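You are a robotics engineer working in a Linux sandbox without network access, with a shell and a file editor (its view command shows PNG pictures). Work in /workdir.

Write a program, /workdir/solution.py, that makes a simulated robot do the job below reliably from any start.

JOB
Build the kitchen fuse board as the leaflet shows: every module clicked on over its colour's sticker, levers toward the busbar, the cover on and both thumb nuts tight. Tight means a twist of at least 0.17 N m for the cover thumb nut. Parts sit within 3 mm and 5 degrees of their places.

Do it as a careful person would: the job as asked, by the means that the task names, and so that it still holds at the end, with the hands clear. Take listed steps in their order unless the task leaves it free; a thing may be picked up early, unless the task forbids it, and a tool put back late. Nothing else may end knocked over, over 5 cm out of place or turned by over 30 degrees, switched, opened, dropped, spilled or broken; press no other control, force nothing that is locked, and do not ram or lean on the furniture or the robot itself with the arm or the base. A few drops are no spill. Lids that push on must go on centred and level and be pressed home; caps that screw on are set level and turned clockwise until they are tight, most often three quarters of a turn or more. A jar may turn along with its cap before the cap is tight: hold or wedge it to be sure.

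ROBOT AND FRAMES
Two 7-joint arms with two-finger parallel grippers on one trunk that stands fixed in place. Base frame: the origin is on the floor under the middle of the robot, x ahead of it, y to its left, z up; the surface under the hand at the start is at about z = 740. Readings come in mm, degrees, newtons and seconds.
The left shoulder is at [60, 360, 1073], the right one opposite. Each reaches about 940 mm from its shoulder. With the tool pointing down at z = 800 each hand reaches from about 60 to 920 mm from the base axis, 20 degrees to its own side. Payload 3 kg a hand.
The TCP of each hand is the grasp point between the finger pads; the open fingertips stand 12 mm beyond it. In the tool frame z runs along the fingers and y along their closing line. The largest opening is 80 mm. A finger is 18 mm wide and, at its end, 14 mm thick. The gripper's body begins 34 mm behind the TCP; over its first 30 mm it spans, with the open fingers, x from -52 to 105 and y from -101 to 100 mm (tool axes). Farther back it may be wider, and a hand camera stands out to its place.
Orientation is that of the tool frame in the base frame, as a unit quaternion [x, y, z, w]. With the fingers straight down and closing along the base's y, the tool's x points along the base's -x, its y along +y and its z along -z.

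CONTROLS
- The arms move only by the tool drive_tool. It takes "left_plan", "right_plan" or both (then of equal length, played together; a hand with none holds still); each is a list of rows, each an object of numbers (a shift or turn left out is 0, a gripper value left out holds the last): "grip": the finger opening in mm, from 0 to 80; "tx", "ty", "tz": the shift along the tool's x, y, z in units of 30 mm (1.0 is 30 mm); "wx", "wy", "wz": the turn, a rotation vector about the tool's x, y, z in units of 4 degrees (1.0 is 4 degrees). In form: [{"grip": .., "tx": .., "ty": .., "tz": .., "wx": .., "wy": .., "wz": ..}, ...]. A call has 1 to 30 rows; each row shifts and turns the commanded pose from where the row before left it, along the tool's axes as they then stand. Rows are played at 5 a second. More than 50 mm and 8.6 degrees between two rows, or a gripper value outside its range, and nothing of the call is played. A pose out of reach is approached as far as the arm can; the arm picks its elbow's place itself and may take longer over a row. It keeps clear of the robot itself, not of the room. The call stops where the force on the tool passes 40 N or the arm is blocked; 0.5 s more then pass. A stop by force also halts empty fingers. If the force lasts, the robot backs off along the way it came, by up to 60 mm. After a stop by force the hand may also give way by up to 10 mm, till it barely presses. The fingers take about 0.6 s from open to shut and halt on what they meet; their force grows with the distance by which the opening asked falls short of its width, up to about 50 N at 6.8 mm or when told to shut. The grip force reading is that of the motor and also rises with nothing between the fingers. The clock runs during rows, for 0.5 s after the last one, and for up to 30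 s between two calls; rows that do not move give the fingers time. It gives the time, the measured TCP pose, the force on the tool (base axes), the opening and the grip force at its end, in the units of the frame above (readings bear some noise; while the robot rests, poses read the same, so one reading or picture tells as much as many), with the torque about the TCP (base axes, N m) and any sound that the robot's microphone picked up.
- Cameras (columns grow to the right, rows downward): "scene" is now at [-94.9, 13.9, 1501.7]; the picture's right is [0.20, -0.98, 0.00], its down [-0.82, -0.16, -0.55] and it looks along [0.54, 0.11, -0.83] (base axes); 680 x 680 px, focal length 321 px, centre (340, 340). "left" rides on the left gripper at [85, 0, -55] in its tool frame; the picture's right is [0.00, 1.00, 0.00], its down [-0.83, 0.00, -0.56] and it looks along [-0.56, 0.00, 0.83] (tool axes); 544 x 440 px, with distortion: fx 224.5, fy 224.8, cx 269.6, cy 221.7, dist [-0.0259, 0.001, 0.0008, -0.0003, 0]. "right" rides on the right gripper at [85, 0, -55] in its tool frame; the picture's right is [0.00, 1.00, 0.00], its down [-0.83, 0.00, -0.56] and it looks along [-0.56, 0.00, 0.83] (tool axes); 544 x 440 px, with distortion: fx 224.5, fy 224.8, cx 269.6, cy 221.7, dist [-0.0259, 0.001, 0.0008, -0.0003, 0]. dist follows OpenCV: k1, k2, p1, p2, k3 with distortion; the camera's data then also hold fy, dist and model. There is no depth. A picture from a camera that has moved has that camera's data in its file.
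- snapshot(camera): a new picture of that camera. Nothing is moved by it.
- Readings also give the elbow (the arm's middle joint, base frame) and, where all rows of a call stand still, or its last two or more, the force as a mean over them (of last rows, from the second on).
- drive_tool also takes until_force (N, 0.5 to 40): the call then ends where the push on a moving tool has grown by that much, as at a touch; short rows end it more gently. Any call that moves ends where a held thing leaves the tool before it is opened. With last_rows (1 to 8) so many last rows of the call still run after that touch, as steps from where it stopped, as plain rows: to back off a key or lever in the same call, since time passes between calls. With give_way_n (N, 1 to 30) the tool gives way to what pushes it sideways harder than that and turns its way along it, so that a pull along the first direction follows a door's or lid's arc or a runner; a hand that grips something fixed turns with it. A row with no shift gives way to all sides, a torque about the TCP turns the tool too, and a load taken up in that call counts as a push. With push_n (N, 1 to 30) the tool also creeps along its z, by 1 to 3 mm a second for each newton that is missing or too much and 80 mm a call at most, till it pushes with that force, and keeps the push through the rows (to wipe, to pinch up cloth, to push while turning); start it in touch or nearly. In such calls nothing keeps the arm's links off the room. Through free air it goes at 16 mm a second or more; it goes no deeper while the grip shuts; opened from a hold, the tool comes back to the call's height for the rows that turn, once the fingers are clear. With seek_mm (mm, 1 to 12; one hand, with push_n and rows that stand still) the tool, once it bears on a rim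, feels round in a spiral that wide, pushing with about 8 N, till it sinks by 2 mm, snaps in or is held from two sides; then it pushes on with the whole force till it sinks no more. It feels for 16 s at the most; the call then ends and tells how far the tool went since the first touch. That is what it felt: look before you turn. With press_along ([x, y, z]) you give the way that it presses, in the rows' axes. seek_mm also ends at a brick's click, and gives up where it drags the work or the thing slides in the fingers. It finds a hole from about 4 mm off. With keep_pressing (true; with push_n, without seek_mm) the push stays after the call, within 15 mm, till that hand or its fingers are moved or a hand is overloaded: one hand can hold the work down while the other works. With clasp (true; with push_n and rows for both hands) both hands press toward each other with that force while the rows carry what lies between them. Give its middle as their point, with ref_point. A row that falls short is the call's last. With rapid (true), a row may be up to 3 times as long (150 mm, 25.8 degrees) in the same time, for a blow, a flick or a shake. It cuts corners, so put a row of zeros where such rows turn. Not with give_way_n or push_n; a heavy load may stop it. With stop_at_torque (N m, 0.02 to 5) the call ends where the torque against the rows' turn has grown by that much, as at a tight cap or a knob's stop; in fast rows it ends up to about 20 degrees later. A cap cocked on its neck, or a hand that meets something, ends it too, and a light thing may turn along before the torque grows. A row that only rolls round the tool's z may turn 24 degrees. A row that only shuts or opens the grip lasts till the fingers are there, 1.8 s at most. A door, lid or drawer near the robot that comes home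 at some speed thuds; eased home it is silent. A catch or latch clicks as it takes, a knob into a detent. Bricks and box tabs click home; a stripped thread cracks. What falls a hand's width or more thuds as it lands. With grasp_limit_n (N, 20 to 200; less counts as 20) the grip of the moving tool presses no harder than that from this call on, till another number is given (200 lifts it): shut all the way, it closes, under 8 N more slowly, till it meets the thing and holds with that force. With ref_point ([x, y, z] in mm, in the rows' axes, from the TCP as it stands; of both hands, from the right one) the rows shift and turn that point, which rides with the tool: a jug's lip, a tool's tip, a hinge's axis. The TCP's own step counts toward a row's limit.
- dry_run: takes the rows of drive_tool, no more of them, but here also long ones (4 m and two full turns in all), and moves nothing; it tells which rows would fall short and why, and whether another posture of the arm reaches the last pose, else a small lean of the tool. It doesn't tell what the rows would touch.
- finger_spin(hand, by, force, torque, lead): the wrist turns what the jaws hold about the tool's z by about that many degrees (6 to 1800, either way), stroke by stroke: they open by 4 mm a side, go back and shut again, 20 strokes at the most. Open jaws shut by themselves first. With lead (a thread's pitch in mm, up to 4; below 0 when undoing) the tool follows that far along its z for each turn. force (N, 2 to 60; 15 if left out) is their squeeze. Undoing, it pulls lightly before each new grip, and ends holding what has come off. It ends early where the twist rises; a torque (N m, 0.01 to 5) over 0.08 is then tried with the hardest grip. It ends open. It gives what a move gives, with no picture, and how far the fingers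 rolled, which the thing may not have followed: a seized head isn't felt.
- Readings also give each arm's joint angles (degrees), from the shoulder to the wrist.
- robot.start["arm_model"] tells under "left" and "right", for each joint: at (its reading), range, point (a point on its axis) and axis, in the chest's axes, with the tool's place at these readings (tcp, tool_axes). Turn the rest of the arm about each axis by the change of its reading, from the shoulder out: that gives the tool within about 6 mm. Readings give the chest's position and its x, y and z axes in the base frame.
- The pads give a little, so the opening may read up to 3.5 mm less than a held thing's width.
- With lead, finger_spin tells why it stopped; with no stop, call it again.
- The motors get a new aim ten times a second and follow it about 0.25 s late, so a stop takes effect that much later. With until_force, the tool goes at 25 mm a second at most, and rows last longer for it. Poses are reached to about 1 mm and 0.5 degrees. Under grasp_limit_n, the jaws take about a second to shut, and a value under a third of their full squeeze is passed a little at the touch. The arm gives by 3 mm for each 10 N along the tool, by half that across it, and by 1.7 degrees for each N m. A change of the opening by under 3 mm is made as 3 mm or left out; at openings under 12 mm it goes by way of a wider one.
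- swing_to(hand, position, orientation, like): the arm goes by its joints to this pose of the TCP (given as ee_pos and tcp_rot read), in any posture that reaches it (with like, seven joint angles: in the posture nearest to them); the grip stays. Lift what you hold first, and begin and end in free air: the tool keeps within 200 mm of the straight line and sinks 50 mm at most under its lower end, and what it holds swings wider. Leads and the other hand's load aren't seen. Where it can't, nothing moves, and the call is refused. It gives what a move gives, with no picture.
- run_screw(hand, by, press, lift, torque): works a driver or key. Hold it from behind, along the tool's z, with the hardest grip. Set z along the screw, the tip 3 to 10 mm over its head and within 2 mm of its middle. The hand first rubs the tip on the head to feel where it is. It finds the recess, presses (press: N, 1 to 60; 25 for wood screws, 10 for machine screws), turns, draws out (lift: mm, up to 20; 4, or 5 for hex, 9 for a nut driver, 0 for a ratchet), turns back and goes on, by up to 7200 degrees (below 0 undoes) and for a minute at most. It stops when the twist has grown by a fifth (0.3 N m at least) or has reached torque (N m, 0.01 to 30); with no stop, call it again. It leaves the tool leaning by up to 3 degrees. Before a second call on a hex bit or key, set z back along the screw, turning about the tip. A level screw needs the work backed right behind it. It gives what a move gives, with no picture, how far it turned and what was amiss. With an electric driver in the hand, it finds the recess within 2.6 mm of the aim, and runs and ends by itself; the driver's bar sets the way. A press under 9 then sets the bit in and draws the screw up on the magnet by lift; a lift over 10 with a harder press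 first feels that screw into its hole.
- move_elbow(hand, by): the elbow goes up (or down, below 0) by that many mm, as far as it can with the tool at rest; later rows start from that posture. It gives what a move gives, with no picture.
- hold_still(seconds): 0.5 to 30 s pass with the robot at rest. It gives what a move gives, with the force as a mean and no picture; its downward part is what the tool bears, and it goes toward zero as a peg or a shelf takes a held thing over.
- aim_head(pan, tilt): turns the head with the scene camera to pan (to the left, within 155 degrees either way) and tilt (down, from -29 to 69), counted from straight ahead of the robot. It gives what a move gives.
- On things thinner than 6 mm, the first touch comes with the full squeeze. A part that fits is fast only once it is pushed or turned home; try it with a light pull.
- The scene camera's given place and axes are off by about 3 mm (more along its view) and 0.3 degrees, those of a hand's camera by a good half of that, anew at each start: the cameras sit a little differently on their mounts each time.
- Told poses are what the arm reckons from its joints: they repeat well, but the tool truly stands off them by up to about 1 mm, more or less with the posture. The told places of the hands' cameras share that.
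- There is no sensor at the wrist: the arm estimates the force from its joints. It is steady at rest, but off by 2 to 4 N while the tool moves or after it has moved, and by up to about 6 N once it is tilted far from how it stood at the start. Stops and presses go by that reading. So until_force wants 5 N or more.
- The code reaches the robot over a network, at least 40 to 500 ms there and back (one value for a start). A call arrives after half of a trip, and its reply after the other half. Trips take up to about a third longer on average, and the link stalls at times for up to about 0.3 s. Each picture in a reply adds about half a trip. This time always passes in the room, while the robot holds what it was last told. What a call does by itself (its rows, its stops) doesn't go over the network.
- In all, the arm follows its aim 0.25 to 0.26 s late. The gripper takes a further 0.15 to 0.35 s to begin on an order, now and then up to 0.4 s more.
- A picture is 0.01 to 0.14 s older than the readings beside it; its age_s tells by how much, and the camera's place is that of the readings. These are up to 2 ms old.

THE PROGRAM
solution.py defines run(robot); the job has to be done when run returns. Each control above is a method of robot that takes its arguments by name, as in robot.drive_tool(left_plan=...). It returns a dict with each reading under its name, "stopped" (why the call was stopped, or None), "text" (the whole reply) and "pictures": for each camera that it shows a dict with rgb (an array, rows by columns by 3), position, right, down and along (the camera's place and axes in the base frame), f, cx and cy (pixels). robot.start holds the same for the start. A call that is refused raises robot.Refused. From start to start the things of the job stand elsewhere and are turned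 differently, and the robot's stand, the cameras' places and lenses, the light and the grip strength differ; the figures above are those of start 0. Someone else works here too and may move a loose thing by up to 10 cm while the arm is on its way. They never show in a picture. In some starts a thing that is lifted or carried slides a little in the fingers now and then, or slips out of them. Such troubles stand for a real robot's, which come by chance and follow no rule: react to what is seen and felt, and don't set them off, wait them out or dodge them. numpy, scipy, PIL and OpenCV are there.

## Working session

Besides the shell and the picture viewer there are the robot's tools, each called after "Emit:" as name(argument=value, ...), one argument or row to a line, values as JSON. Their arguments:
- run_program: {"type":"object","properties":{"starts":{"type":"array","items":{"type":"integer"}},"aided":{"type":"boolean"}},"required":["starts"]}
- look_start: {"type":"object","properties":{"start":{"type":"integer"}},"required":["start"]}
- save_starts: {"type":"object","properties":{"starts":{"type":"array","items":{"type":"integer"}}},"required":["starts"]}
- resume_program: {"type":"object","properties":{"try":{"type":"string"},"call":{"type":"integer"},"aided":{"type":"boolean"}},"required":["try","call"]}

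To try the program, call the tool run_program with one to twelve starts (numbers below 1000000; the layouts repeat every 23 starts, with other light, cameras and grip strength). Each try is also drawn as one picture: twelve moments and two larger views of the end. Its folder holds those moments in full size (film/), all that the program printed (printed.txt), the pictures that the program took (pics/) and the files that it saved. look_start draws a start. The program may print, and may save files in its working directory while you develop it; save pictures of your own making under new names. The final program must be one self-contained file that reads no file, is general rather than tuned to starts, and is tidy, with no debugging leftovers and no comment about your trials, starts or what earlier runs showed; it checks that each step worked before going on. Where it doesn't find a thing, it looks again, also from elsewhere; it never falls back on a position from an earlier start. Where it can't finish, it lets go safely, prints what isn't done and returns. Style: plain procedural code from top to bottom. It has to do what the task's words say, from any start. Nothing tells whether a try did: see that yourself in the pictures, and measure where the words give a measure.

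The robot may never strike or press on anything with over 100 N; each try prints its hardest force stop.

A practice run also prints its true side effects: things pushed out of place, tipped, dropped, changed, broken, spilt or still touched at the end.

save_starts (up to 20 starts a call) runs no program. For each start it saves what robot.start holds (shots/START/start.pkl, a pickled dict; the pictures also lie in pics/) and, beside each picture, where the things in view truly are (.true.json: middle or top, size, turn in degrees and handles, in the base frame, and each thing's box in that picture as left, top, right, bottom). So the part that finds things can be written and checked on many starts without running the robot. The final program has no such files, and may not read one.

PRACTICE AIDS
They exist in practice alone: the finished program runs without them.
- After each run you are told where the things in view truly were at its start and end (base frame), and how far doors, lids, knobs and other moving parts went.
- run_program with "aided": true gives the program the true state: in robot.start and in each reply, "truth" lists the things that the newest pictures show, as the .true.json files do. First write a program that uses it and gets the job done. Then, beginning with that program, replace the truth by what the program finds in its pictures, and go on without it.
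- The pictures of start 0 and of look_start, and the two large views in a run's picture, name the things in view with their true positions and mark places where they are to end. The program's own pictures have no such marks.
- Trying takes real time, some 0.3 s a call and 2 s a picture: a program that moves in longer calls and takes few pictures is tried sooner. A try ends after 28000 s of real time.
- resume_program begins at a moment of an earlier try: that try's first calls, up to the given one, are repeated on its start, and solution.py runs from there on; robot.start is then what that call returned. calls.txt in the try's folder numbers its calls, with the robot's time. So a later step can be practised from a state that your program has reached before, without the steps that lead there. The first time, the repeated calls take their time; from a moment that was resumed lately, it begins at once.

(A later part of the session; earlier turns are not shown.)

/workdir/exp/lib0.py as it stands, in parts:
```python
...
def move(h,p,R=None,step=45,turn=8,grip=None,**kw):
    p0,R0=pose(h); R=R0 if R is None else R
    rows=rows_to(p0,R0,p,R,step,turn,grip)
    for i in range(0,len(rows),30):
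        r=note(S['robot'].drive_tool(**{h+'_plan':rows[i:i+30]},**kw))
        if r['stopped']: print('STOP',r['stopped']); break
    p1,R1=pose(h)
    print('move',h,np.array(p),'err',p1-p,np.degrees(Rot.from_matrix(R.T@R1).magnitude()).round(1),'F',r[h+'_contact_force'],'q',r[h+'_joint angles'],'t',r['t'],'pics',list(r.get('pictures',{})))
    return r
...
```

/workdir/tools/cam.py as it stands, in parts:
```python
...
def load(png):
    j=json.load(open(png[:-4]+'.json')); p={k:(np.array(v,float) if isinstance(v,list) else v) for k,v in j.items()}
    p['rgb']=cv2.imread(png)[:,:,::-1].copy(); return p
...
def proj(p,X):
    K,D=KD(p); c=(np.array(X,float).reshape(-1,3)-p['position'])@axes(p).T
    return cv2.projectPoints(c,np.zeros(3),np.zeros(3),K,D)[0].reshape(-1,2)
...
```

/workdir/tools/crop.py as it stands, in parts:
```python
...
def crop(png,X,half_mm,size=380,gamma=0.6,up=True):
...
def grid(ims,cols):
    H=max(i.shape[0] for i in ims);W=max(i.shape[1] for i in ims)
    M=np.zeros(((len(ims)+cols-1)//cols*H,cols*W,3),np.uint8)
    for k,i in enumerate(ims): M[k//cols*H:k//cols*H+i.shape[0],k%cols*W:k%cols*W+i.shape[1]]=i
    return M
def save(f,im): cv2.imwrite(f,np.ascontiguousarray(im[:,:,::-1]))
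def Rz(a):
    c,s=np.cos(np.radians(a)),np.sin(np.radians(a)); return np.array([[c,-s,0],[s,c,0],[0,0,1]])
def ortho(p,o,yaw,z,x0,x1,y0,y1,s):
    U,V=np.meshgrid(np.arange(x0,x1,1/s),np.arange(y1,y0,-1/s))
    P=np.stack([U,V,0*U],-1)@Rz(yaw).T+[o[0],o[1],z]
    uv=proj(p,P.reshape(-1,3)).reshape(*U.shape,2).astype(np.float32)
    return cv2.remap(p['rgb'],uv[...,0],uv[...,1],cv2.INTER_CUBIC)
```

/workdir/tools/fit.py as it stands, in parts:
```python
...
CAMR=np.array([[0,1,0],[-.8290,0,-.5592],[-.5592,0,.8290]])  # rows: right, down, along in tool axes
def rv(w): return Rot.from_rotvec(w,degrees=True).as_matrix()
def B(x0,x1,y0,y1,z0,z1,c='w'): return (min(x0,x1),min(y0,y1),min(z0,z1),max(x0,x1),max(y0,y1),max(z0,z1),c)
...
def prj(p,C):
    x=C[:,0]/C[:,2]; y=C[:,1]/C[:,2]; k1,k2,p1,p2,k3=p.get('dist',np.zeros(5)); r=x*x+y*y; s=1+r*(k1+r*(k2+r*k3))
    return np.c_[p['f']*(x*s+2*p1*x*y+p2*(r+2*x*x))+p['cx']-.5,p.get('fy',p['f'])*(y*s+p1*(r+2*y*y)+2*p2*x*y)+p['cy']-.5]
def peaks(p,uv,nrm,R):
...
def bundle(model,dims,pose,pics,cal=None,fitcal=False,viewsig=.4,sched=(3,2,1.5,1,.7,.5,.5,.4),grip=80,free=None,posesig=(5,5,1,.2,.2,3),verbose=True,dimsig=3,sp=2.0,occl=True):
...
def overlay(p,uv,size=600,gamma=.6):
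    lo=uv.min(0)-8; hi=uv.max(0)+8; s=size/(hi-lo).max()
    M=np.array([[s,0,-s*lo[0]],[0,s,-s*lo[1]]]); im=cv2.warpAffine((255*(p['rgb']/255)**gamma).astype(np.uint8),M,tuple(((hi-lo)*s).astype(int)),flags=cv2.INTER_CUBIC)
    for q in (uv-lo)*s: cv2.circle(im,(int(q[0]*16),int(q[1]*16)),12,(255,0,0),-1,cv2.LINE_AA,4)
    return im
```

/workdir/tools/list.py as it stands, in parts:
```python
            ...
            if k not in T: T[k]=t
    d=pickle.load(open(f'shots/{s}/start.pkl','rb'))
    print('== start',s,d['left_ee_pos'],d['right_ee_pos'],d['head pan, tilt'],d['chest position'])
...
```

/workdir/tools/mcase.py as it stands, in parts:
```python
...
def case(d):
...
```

View /workdir/view/a.png

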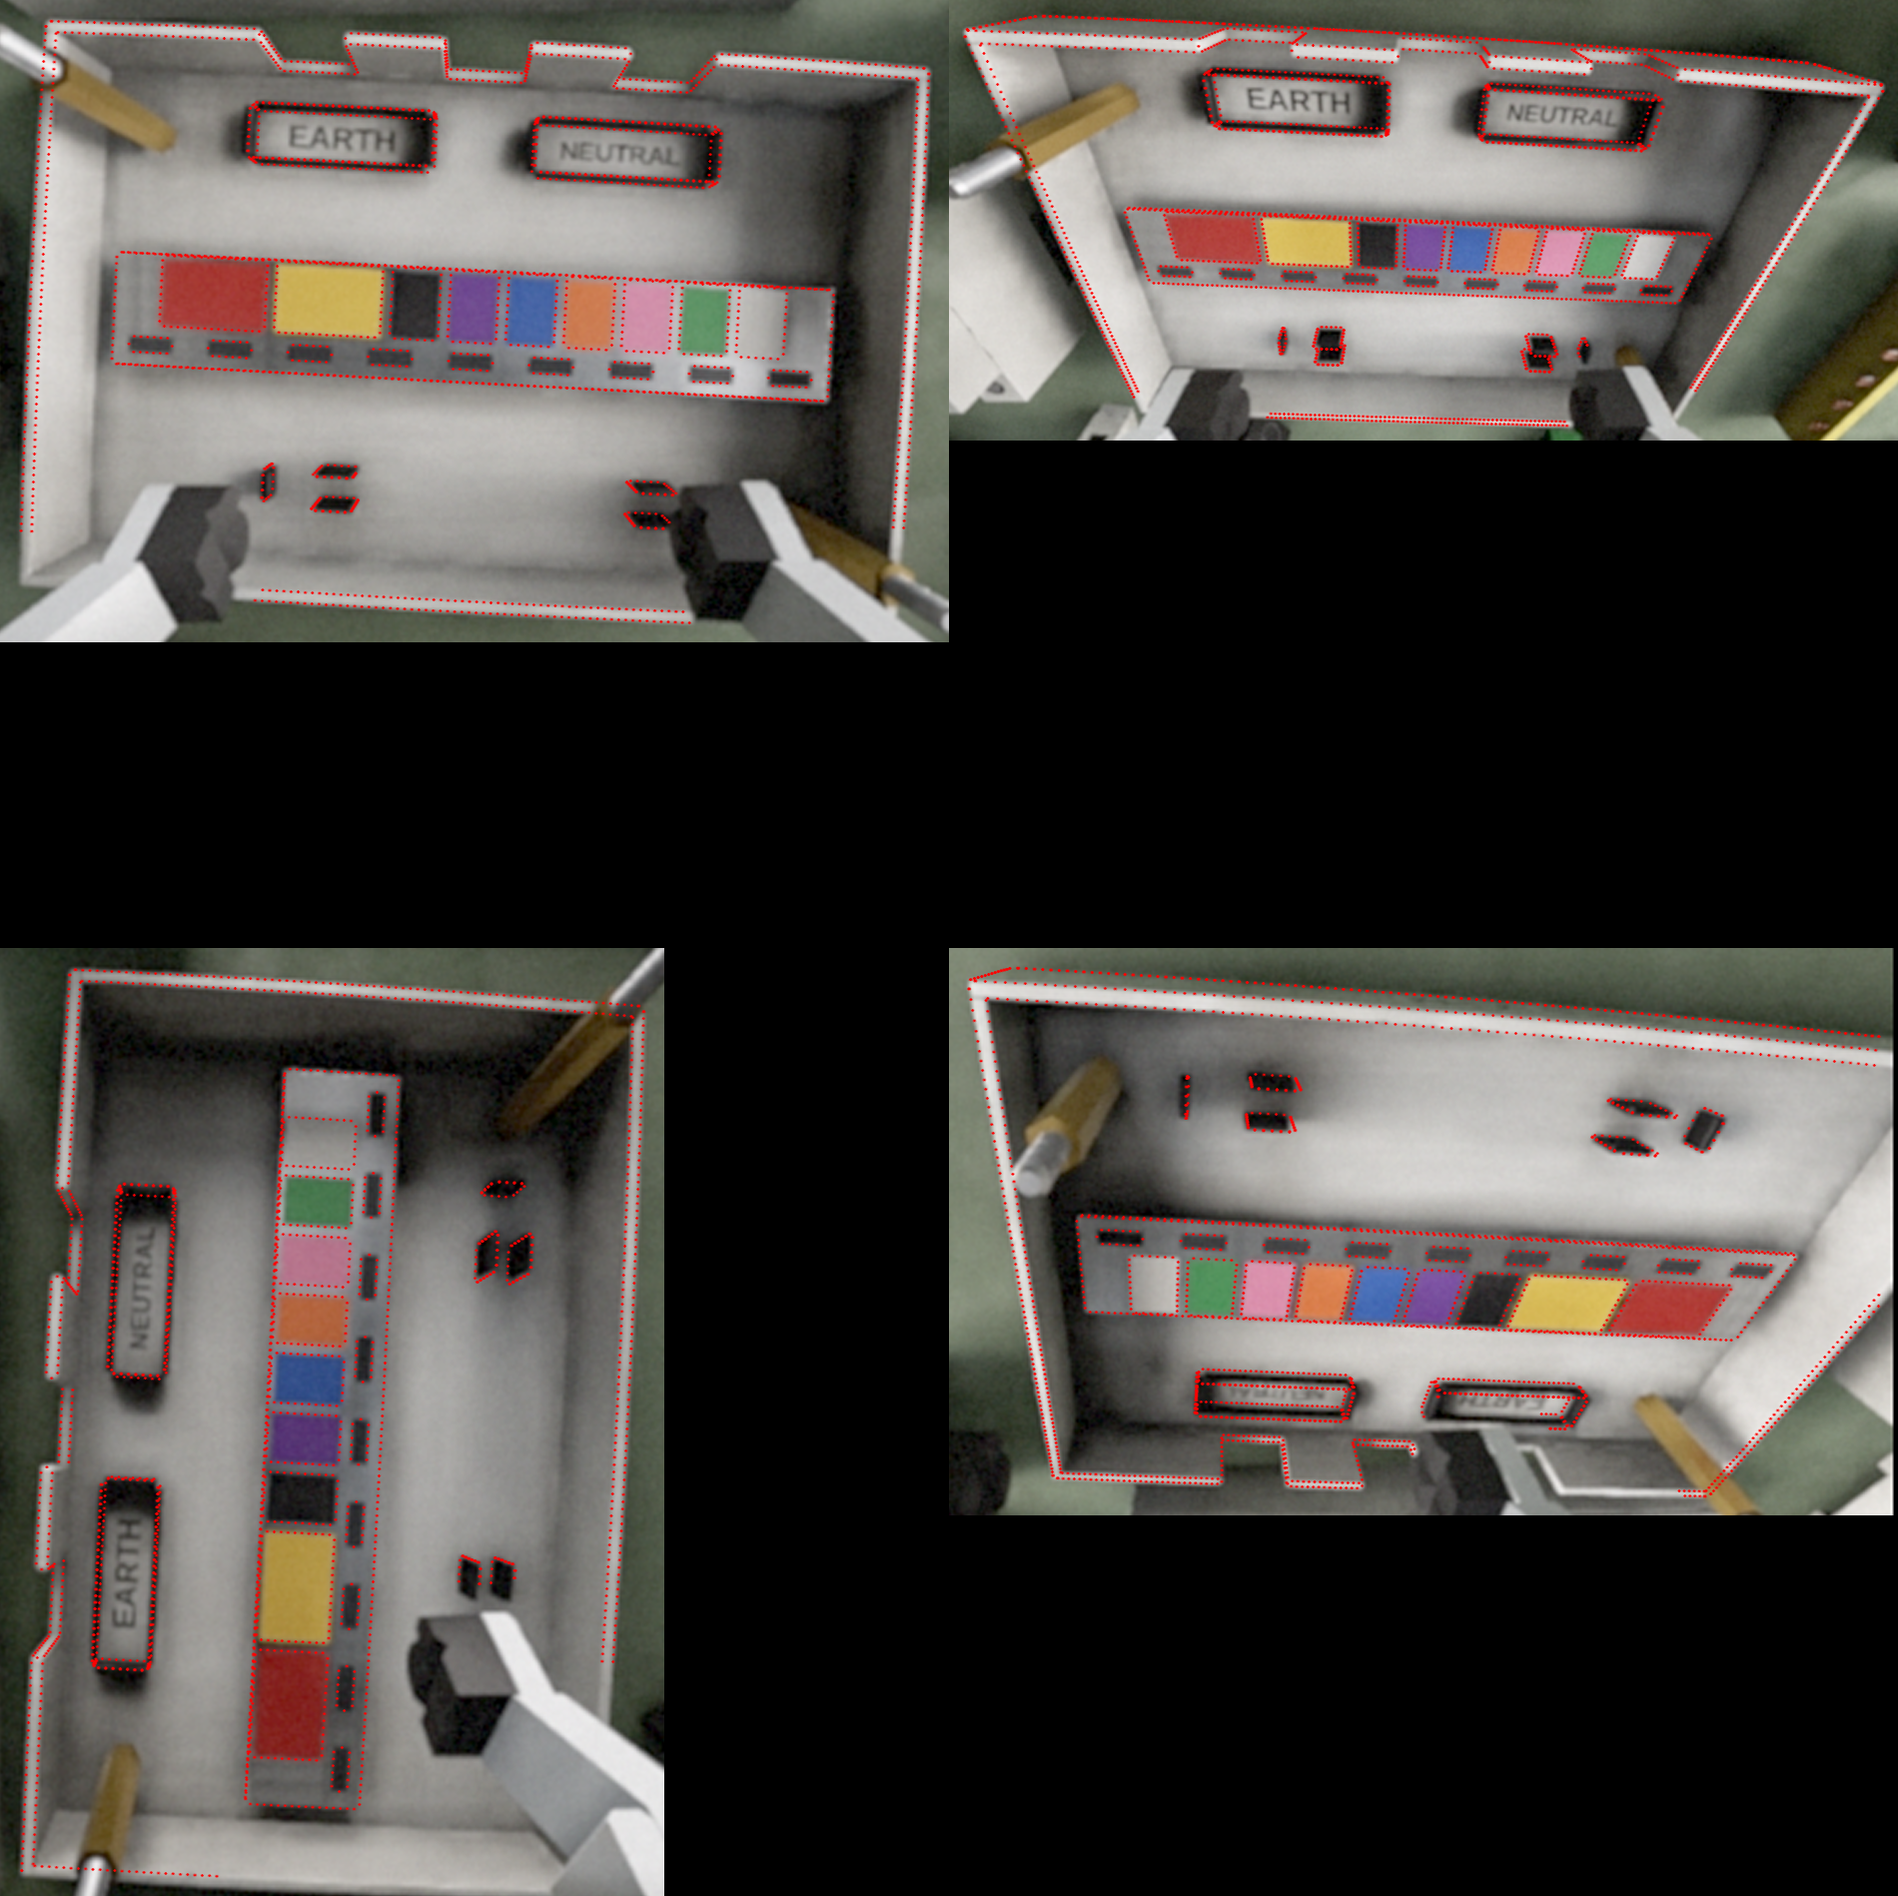

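```bash
cd /workdir; cat > tools/mparts.py <<'E'
from fit import *
import pickle
cal=pickle.load(open('view/case.pkl','rb'))['cal']
G=lambda d:type('o',(),d)
def module(d):
    g=G(d); b=[B(-g.w,g.w,-g.L,g.L,g.gz,g.sh),B(-g.w,g.w,g.g1,g.L,0,g.gz),B(-g.w,g.w,-g.L,g.g0,0,g.gz),B(-g.w,g.w,-g.n,g.n,g.sh,g.nz)]
    if 'lz' in d: b+=[B(-g.lw,g.lw,g.l0,g.l1,g.nz,g.lz,'c'),B(-g.sw,g.sw,g.s0,g.s1,g.nz+.01,g.nz+.02,'c'),B(-g.kw,g.kw,g.k0,g.k1,g.nz+.01,g.nz+.02,'k')]
    return b
M=dict(w=8.5,L=40,gz=6,sh=48,g0=-18,g1=18,n=22.5,nz=66,lw=6,l0=-13,l1=-5,lz=74,sw=8,s0=15,s1=21,kw=6,k0=-13,k1=2)
def grom(d):
    g=G(d); return [B(-g.L,g.L,s*g.a,s*g.b,0,g.H,'k') for s in(1,-1)]+[B(-g.c,g.c,-g.a,g.a,g.z0,g.H,'k')]
def bus(d):
    g=G(d); return [B(-g.L,g.L,-g.t,g.t,0,g.H,'y')]+[B((i-3.5)*g.p-g.w,(i-3.5)*g.p+g.w,g.t,g.ty,g.z0,g.z1,'c') for i in range(8)]
def bar(d):
    g=G(d); return [B(-g.L,g.L,-g.t,g.t,0,g.H,'g'),B(-g.l,g.l,-g.u,g.u,g.H,g.h,'b')]
def stop(d):
    g=G(d); return [B(-g.w,g.w,-g.L,g.L,g.gz,g.H,'s')]+[B(-g.w,g.w,s*g.g,s*g.L,0,g.gz,'s') for s in(1,-1)]
def cover(d):
    g=G(d); return [B(-g.L,g.L,g.y1,g.W,0,g.H),B(-g.L,g.L,-g.W,g.y0,0,g.H),B(-g.L,g.x0,g.y0,g.y1,0,g.H),B(g.x1,g.L,g.y0,g.y1,0,g.H),B(g.a0,g.a1,g.b0,g.b1,g.H+.01,g.H+.02,'y')]
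def go(run,name,n,model,dims,t,R,idx=0,tilt=.2,**kw):
    pics=[load(f'runs/{run}_start0/{nm}{j}.png') for nm in name.split() for j in n]; print(name)
    r=bundle(model,dims,(np.array(t,float),R),pics,cal=cal,free=[],sched=(6,5,4,3,2),posesig=(5,5,.01,tilt,tilt,10),verbose=False,sp=1.5)
    r=bundle(model,dims,r['pose'],pics,cal=cal,sched=(3,2,2,1.5,1.5,1,1,1,.7,.7),posesig=(2,2,.01,tilt,tilt,3),sp=1.5,dimsig=1.5,**kw)
    for i in idx: ims.append(overlay(pics[i],r['uv'][i],380,.5))
    return r
ims=[]
LY=rv([0,90,0])
go('004','blue',range(4),module,M,[354.5,52,740.2],Rz(169),(0,2,3))
go('004','red',range(4),module,{**M,'w':17.5,'lw':15,'sw':17,'kw':15},np.array([354,-52,757.7])-Rz(-171+180)@LY@[0,0,37],Rz(-171+180)@LY,(0,2))
go('004','grom',range(5),grom,dict(L=15,a=2,b=4.5,H=23,c=12,z0=3),[599,338,740.2],Rz(61),(1,2,3))
go('004','bus',range(5),bus,dict(L=70,t=3,H=27,p=18,w=2.5,ty=12,z0=21,z1=22),np.array([338,179,740.2])+Rz(83)@[0,5,0],Rz(-97),(0,2))
go('005','stop',range(5),stop,dict(w=4.5,L=24,gz=6,H=38,g=18),[849,271,740.2],Rz(-165),(0,2))
go('005','cov covb',(0,2,3),cover,dict(L=125,W=80,H=28,x0=-100,x1=100,y0=-23,y1=23,a0=-65,a1=65,b0=36,b1=64),[570.5,-57,740.2],Rz(180),(0,2))
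for nm,t in (('earth',[469,285,754]),('neut',[250,184,754])):
    p=load(f'runs/004_start0/{nm}2.png'); ims.append(ortho(p,t,0,754,-38,38,-38,38,5))
save('view/a.png',grid(ims,5))
E
python3 tools/mparts.py
```

```text
blue
rms 0.44 pose [353.42  51.58 740.2 ] [ -0.02  -0.26 168.85] cal [ 2.44  1.61 -3.26 -0.16 -0.13  0.03]
w=8.59(0.06) L=40.03(0.10) gz=5.48(0.42) sh=47.95(0.27) g0=-18.51(0.64) g1=17.97(0.64) n=22.41(0.09) nz=66.11(0.23) lw=6.16(0.17) l0=-12.85(0.17) l1=-5.39(0.19) lz=73.79(0.29) sw=8.80(0.25) s0=15.01(0.19) s1=21.18(0.19) kw=7.12(0.16) k0=-13.45(0.24) k1=2.66(0.22)
red
rms 0.31 pose [316.24 -57.63 757.7 ] [28.43 89.89 37.61] cal [ 2.44  1.61 -3.26 -0.16 -0.13  0.03]
w=17.60(0.15) L=40.12(0.09) gz=5.68(0.17) sh=47.96(0.17) g0=-18.02(0.19) g1=17.93(0.23) n=22.76(0.11) nz=66.11(0.17) lw=15.88(0.63) l0=-13.97(0.36) l1=-2.76(0.26) lz=75.16(0.41) sw=17.42(0.50) s0=13.62(0.35) s1=22.62(0.35) kw=17.37(0.49) k0=-13.01(1.50) k1=5.11(0.32)
grom
rms 0.55 pose [596.62 338.82 740.2 ] [ 0.04 -0.04 62.65] cal [ 2.44  1.61 -3.26 -0.16 -0.13  0.03]
L=15.14(0.13) a=3.95(0.15) b=4.53(0.09) H=22.46(0.28) c=11.37(0.25) z0=2.81(1.37)
bus
rms 0.38 pose [333.14 180.55 740.2 ] [ -0.     0.1  -96.42] cal [ 2.44  1.61 -3.26 -0.16 -0.13  0.03]
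L=69.73(0.14) t=3.75(0.03) H=27.11(0.17) p=18.29(0.04) w=2.45(0.05) ty=12.50(0.12) z0=23.08(0.25) z1=23.18(0.23)
stop
rms 0.41 pose [847.15 272.34 740.2 ] [  -0.01   -0.23 -165.17] cal [ 2.44  1.61 -3.26 -0.16 -0.13  0.03]
w=4.39(0.07) L=23.98(0.13) gz=5.91(0.45) H=37.99(0.29) g=18.36(0.48)
cov covb
rms 0.27 pose [570.96 -56.03 740.2 ] [  -0.05   -0.13 -179.53] cal [ 2.44  1.61 -3.26 -0.16 -0.13  0.03]
L=125.21(0.14) W=79.95(0.09) H=28.46(0.11) x0=-99.24(0.17) x1=99.93(0.15) y0=-23.01(0.07) y1=22.88(0.06) a0=-61.92(0.19) a1=61.85(0.17) b0=38.08(0.08) b1=65.91(0.10)
```

View /workdir/view/a.png

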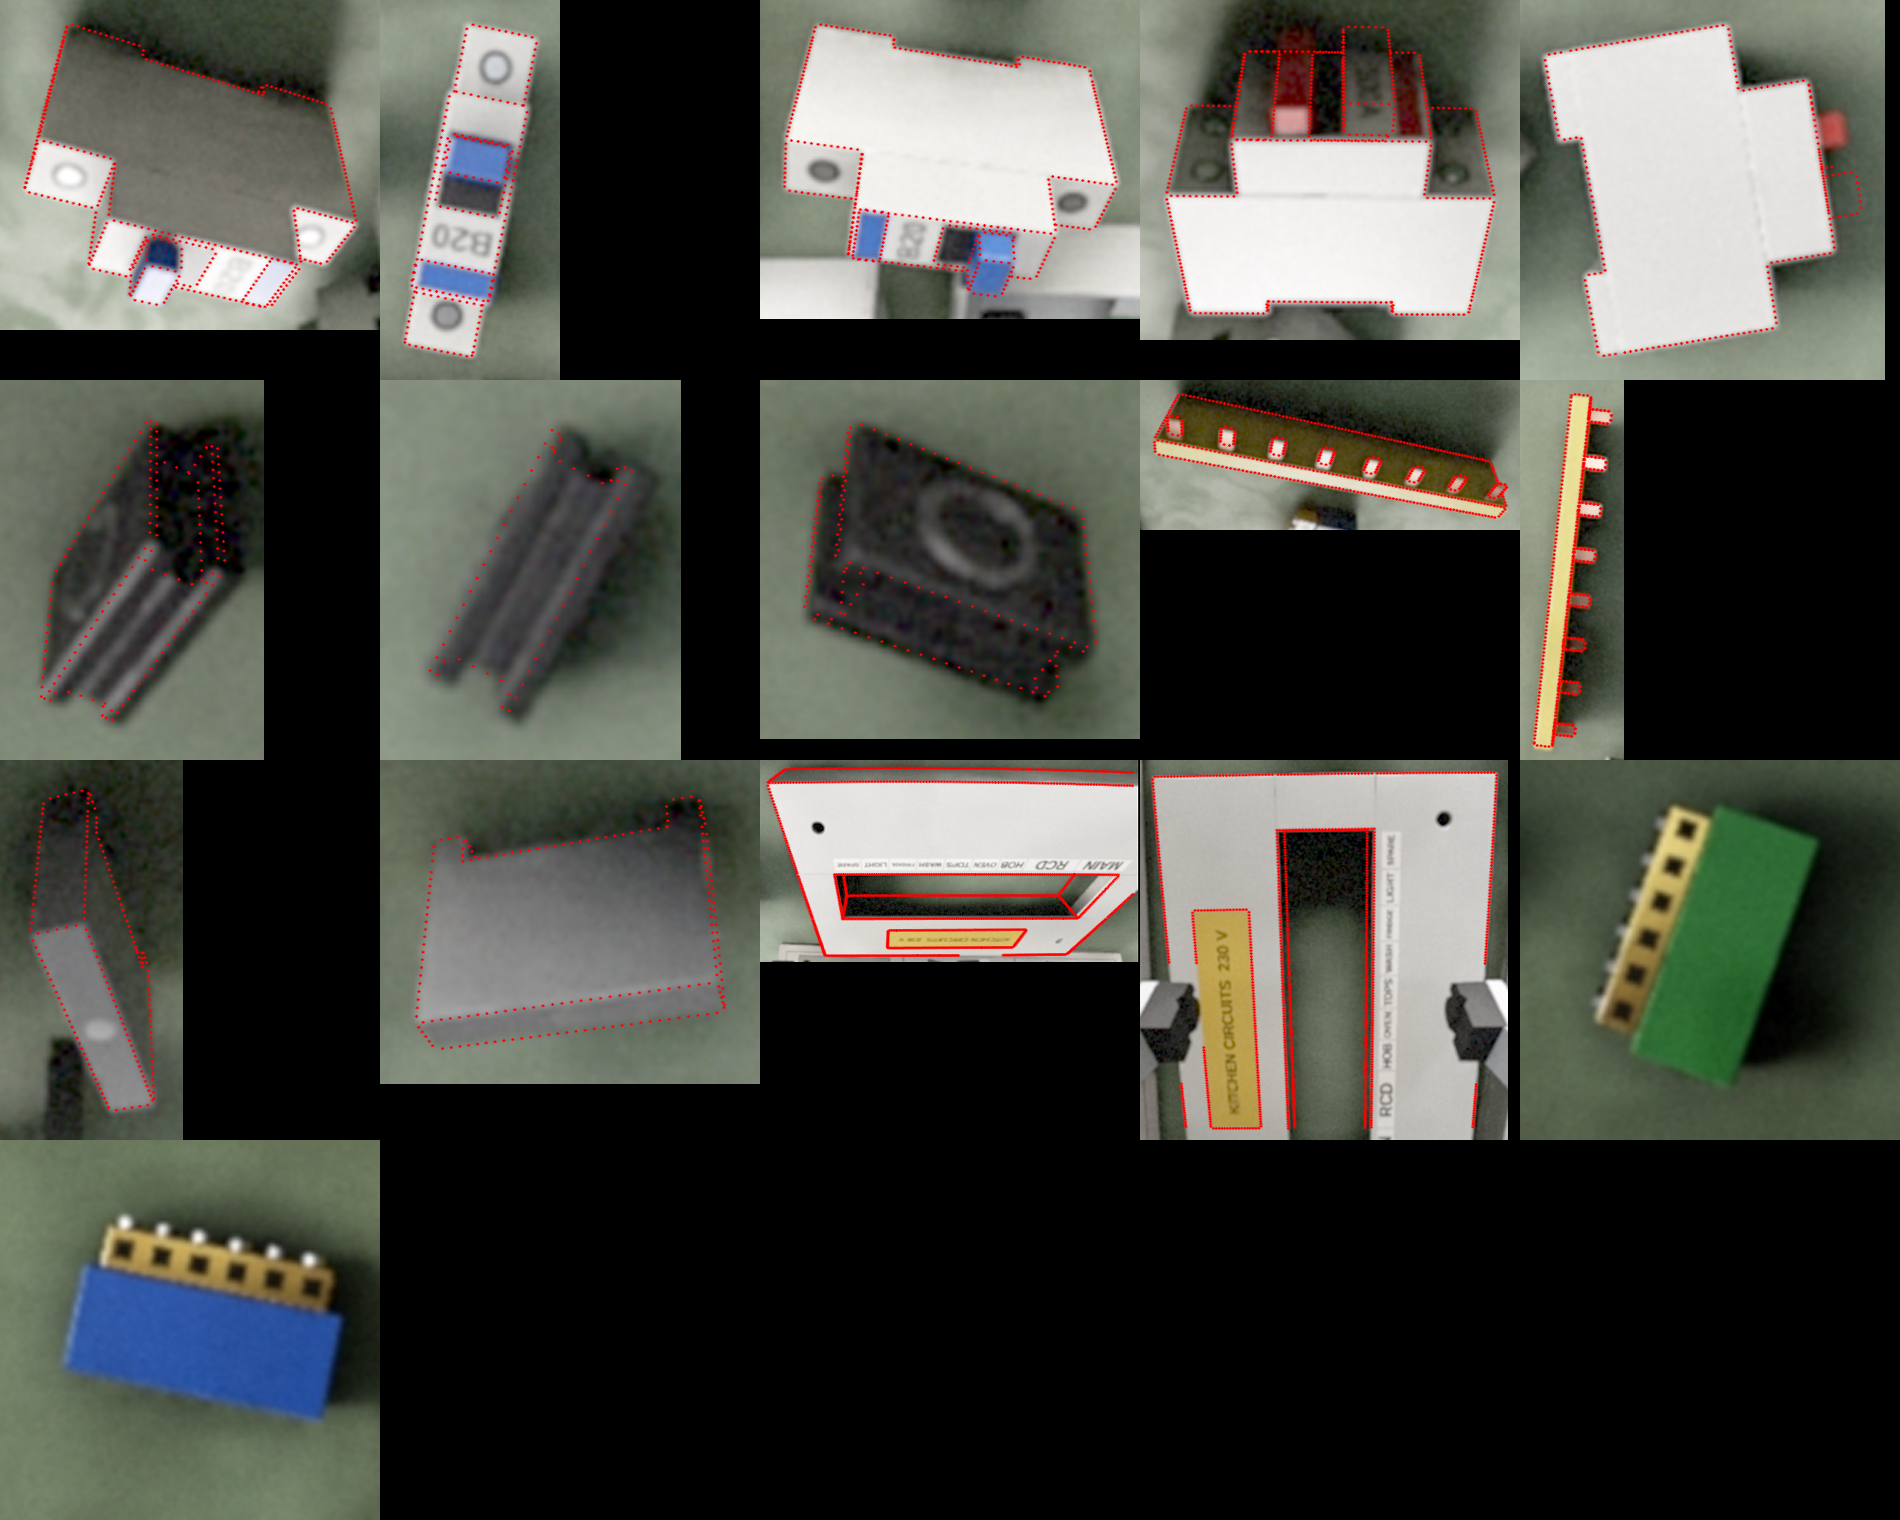

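```bash
cd /workdir; cat > /tmp/a.py <<'E'
import sys; sys.path.insert(0,'/workdir/tools')
src=open('/workdir/tools/mparts.py').read().split("go('004','blue'")[0]; exec(src)
BAR=dict(L=26,t=7,H=21,l=23,u=4,h=30)
# lying: local z -> (sin,cos) direction
for nm,t,zdir in (('earth',[472,285,747.2],160),('neut',[249.5,179,747.2],79)):
    z=Rz(zdir)@[1,0,0]; y=np.array([0,0,1.]); R=np.c_[np.cross(y,z),y,z]
    o=np.array(t)-z*10.5
    if nm=='earth': o=np.array([469+10,285-3,747.2])+[3,-2,0]
    else: o=np.array([250-2,184-12,747.2])
    go('004',nm,range(5),bar,BAR,o,R,(1,2,3))
import glob
for f in ['grom0','grom4','c21','c22','c23','c24','c25','c26','earth0']:
    p=load(f'runs/004_start0/{f}.png')
    for X in ([597,338,751],[639,248,751]):
        uv=proj(p,X)[0]
        if 10<uv[0]<534 and 10<uv[1]<300 and f in('grom0','c23','c26'):
            v=crop(p,X,25,gamma=.45); ims.append(cv2.GaussianBlur(v['rgb'],(0,0),3))
for f in ('blue0','blue1'):
    v=crop(f'runs/004_start0/{f}.png',[306,61,751],25,gamma=.45); ims.append(cv2.GaussianBlur(v['rgb'],(0,0),3))
W=lambda x,y,z:np.array([550.9,127,740.2])+Rz(176.72)@[x,y,z]-[2,-1,0]*0
for f in ('c10','c12','c04','c18','c24'):
    ims.append(crop(f'runs/004_start0/{f}.png',W(58,-53,10),25,gamma=.6)['rgb'])
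for f in ('c10','c11','c04','c18','c24'):
    ims.append(crop(f'runs/004_start0/{f}.png',W(46,58,8),38,gamma=.5)['rgb'])
save('view/a.png',grid(ims,6))
E
python3 /tmp/a.py
```

```text
earth
rms 0.42 pose [484.28 282.01 747.2 ] [  89.93   -0.01 -109.52] cal [ 2.44  1.61 -3.26 -0.16 -0.13  0.03]
L=26.76(0.11) t=6.93(0.17) H=22.18(0.12) l=23.43(0.17) u=4.71(0.18) h=30.43(0.13)
neut
rms 0.38 pose [252.68 170.41 747.2 ] [ 89.71  -0.06 168.39] cal [ 2.44  1.61 -3.26 -0.16 -0.13  0.03]
L=26.87(0.10) t=6.55(0.13) H=22.00(0.11) l=24.21(0.16) u=3.16(0.16) h=30.65(0.13)Traceback (most recent call last):
  File "/tmp/a.py", line 22, in <module>
    ims.append(crop(f'runs/004_start0/{f}.png',W(58,-53,10),25,gamma=.6)['rgb'])
                                               ~^^^^^^^^^^^
  File "/tmp/a.py", line 20, in <lambda>
    W=lambda x,y,z:np.array([550.9,127,740.2])+Rz(176.72)@[x,y,z]-[2,-1,0]*0
                   ~~~~~~~~~~~~~~~~~~~~~~~~~~~~~~~~~~~~~~~~~~~~~~^~~~~~~~~~~
ValueError: operands could not be broadcast together with shapes (3,) (0,) 
```

View /workdir/view/a.png

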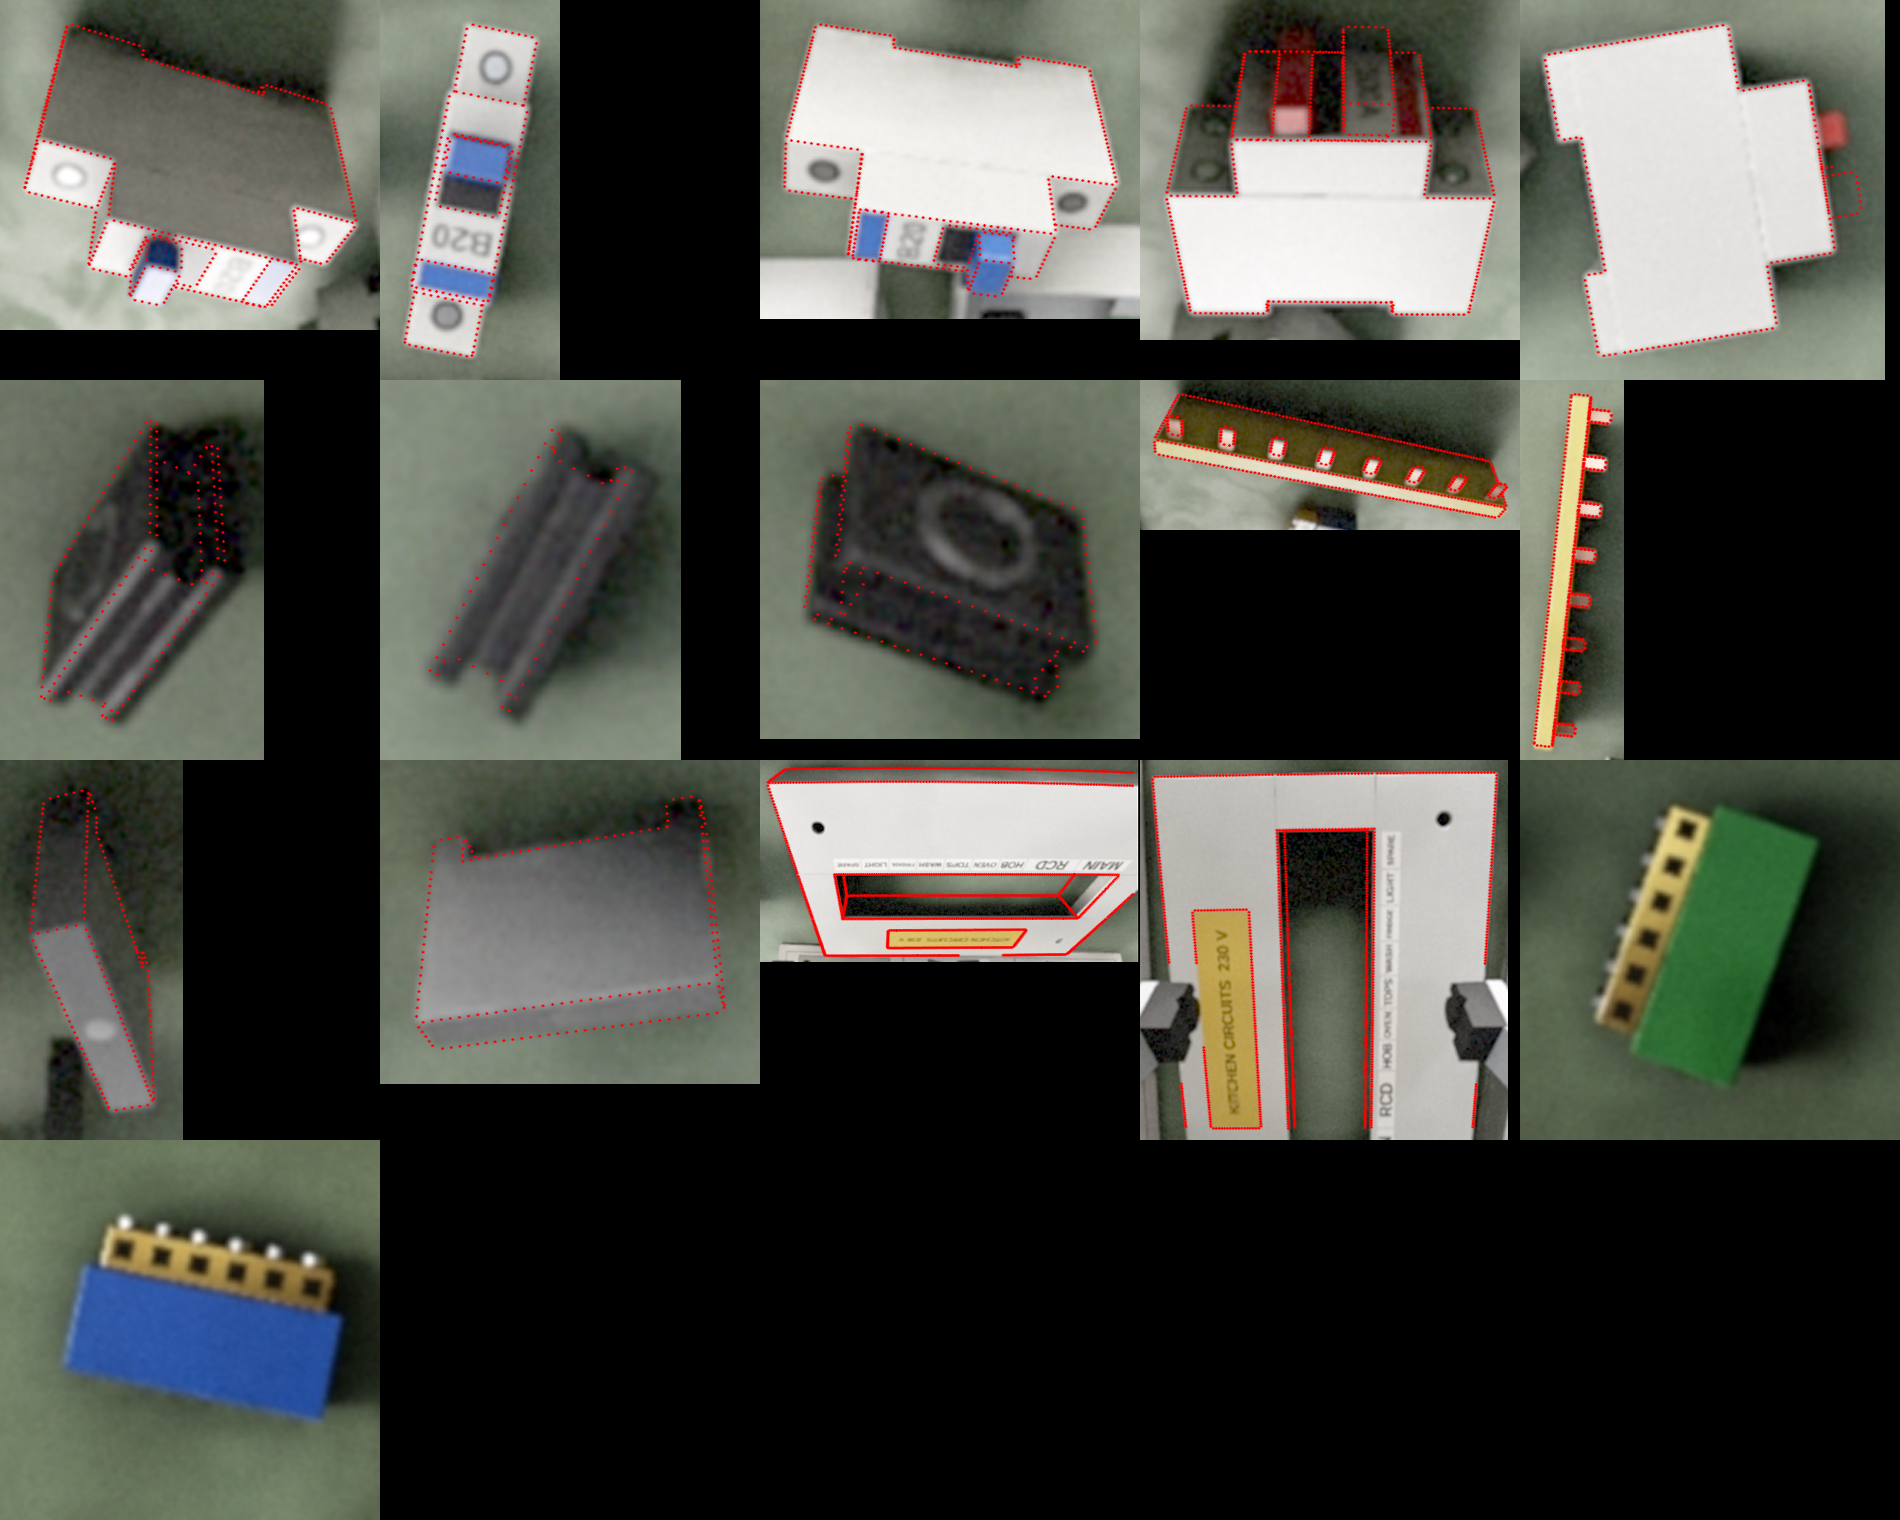

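```bash
cd /workdir; sed -i 's/-\[2,-1,0\]\*0//' /tmp/a.py; sed -i "s/    go('004',nm,range(5),bar,BAR,o,R,(1,2,3))/    pass/; s/grid(ims,6)/grid([cv2.resize(i,(300,300)) for i in ims],5)/" /tmp/a.py; rm view/a.png; python3 /tmp/a.py
```

```text
(no output)
```

View /workdir/view/a.png

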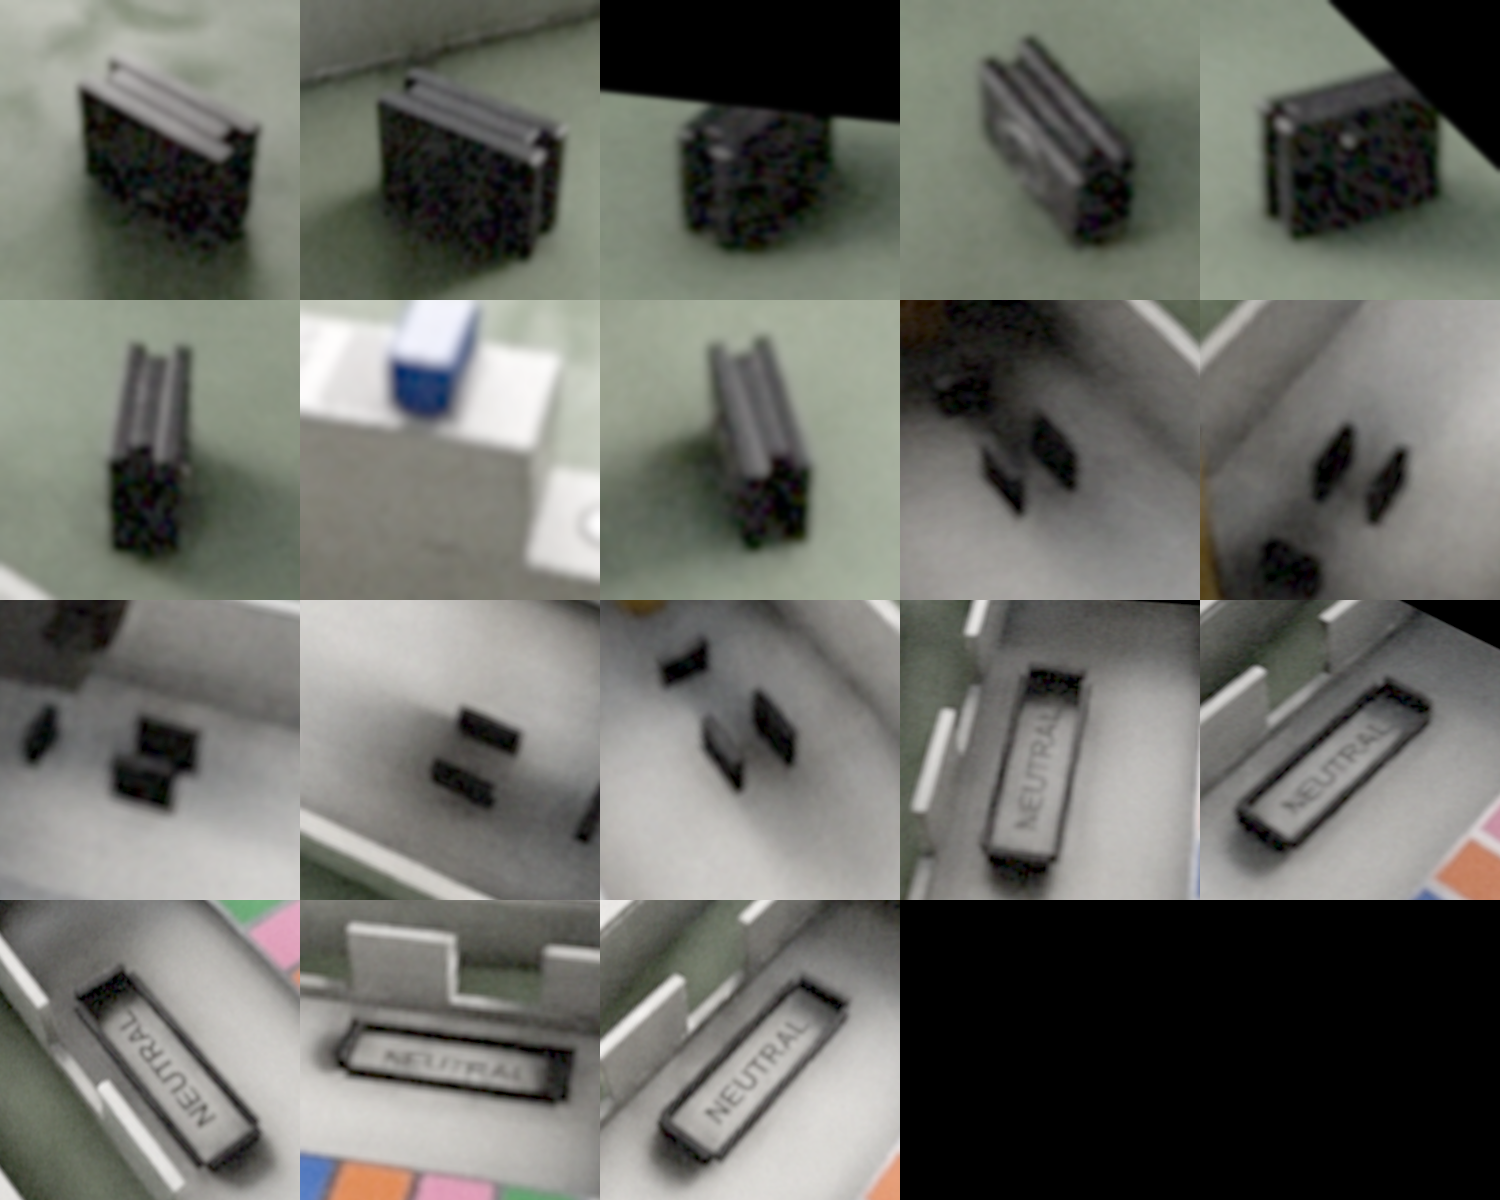

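```bash
cd /workdir; cat > tools/mfinger.py <<'E'
from fit import *
import pickle
from scipy.optimize import least_squares
def segs(d):
    g=type('o',(),d)
    return np.array([[(g.x,1.5,g.zt),(g.x,g.w-1,g.zt)],[(g.x,g.p,g.zt-1.5),(g.x,g.p,g.z0+1.5)],[(g.x,g.w,g.zt-1.5),(g.x,g.w,g.z0+1.5)],
      [(g.x-1.5,g.p2,g.z0),(g.xb+3,g.p2,g.z0)],[(g.xb,1.5,g.z0),(g.xb,g.p-3,g.z0)],[(g.x,3,g.z0),(g.x,g.p-1,g.z0)],
      [(g.x,g.a0,-8),(10,g.a1,-20)]])
D=dict(x=8.8,zt=12,w=13.5,p=8,p2=8,z0=-5.5,xb=-8.8,a0=15.5,a1=24)
pics=[]
for s in range(23):
    d=pickle.load(open(f'shots/{s}/start.pkl','rb'))
    for h in('left','right'): pics.append((d['pictures'][h],80,len(pics)))
for j,g in ((6,40.5),(4,10.5),(3,10.5)): pics.append((load(f'runs/005_start0/f{j}.png'),g,1))
t=np.linspace(0,1,10)[:,None]
def pts(d,g):
    S=segs(d); P=(S[:,0,None]*(1-t)+S[:,1,None]*t).reshape(-1,3); T=np.repeat(S[:,1]-S[:,0],10,0)
    P=P+[0,g/2,0]; return np.r_[P,P*[1,-1,1]],np.r_[T,T*[1,-1,1]]
def px(p,P,c): return prj(p,(P-[85,0,-55]-c[:3])@rv(c[3:])@CAMR.T)
names=list(D); x=np.zeros(len(names)+46*6); nd=len(names)
sig=np.r_[np.full(nd,1.),np.tile([2,2,2,.17,.17,.17],46)]
DD=lambda x:{k:D[k]+x[i] for i,k in enumerate(names)}
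# coarse start
for p,g,v in pics[:46]:
    P,T=pts(D,g); best=[]
    im=cv2.GaussianBlur(p['rgb'].astype(np.float32).mean(2),(0,0),1); gx=cv2.Sobel(im,-1,1,0)/8; gy=cv2.Sobel(im,-1,0,1)/8
    c=np.zeros(6); uv=px(p,P,c); tg=px(p,P+T*.01,c)-uv; n=tg[:,::-1]*[1,-1]/np.linalg.norm(tg,axis=1)[:,None]
    r=np.arange(-7,7.1,.5); C=np.stack(np.meshgrid(r,r,r),-1).reshape(-1,3)
    U=prj(p,((P-[85,0,-55])[None]-C[:,None]).reshape(-1,3)@CAMR.T).reshape(len(C),-1,2).astype(np.float32)
    a=abs(cv2.remap(gx,U[...,0],U[...,1],1)*n[:,0]+cv2.remap(gy,U[...,0],U[...,1],1)*n[:,1]); sc=(a/(a+8)).mean(1)
    x[nd+6*v:nd+6*v+3]=C[sc.argmax()]
for sg in (2,1.5,1.5,1,1,1,.7,.7,.7,.7):
    H=np.diag(1/sig**2); gr=-x/sig**2; res=[]
    for p,g,v in pics:
        f=lambda x:px(p,pts(DD(x),g)[0],x[nd+6*v:nd+6*v+6])
        P,T=pts(DD(x),g); uv=f(x); tg=px(p,P+T*.01,x[nd+6*v:nd+6*v+6])-uv; n=tg[:,::-1]*[1,-1]/np.linalg.norm(tg,axis=1)[:,None]
        pos,st=peaks(p,uv,n,int(2.5*sg+1)); w=st*np.exp(-.5*(pos/sg)**2); ws=w.sum(1); d=(w*pos).sum(1)/(ws+1e-9); wt=ws/(ws+.1)*st.max(1)
        I=list(range(nd))+list(range(nd+6*v,nd+6*v+6)); J=np.array([((f(x+.01*np.eye(len(x))[i])-uv)*n).sum(1)/.01 for i in I]).T
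        H[np.ix_(I,I)]+=J.T@(J*wt[:,None]); gr[I]+=J.T@(wt*d); res.append(np.r_[(wt*d*d).reshape(2,7,10).sum((0,2))/wt.reshape(2,7,10).sum((0,2))])
    x+=np.linalg.solve(H,gr)
print({k:round(v,2) for k,v in DD(x).items()},np.sqrt(np.nanmean(res,0)))
C=x[nd:].reshape(-1,6); print(C[:6],C.mean(0),C.std(0))
save('view/a.png',grid([overlay(pics[i][0],px(pics[i][0],pts(DD(x),pics[i][1])[0],C[pics[i][2]]),900) for i in (0,9,20,46)],2))
E
python3 tools/mfinger.py
```

```text
{'x': np.float64(9.03), 'zt': np.float64(11.69), 'w': np.float64(14.18), 'p': np.float64(9.13), 'p2': np.float64(8.03), 'z0': np.float64(-5.63), 'xb': np.float64(-8.09), 'a0': np.float64(17.02), 'a1': np.float64(23.98)} [0.8  0.27 0.34 0.16 0.26 0.34 0.22]
[[ 2.32  1.72 -3.05 -0.13  0.03  0.08]
 [ 0.36 -1.92  1.96 -0.01 -0.04  0.02]
 [ 1.08 -2.53  0.1  -0.03  0.06  0.08]
 [ 0.62  1.71 -3.21  0.1  -0.04 -0.09]
 [ 0.13 -0.21 -2.51 -0.06  0.04  0.05]
 [-1.47 -0.27  1.2   0.    0.    0.02]] [-0.19 -0.31 -0.07  0.02  0.01 -0.  ] [1.5  1.18 2.03 0.08 0.03 0.05]
```

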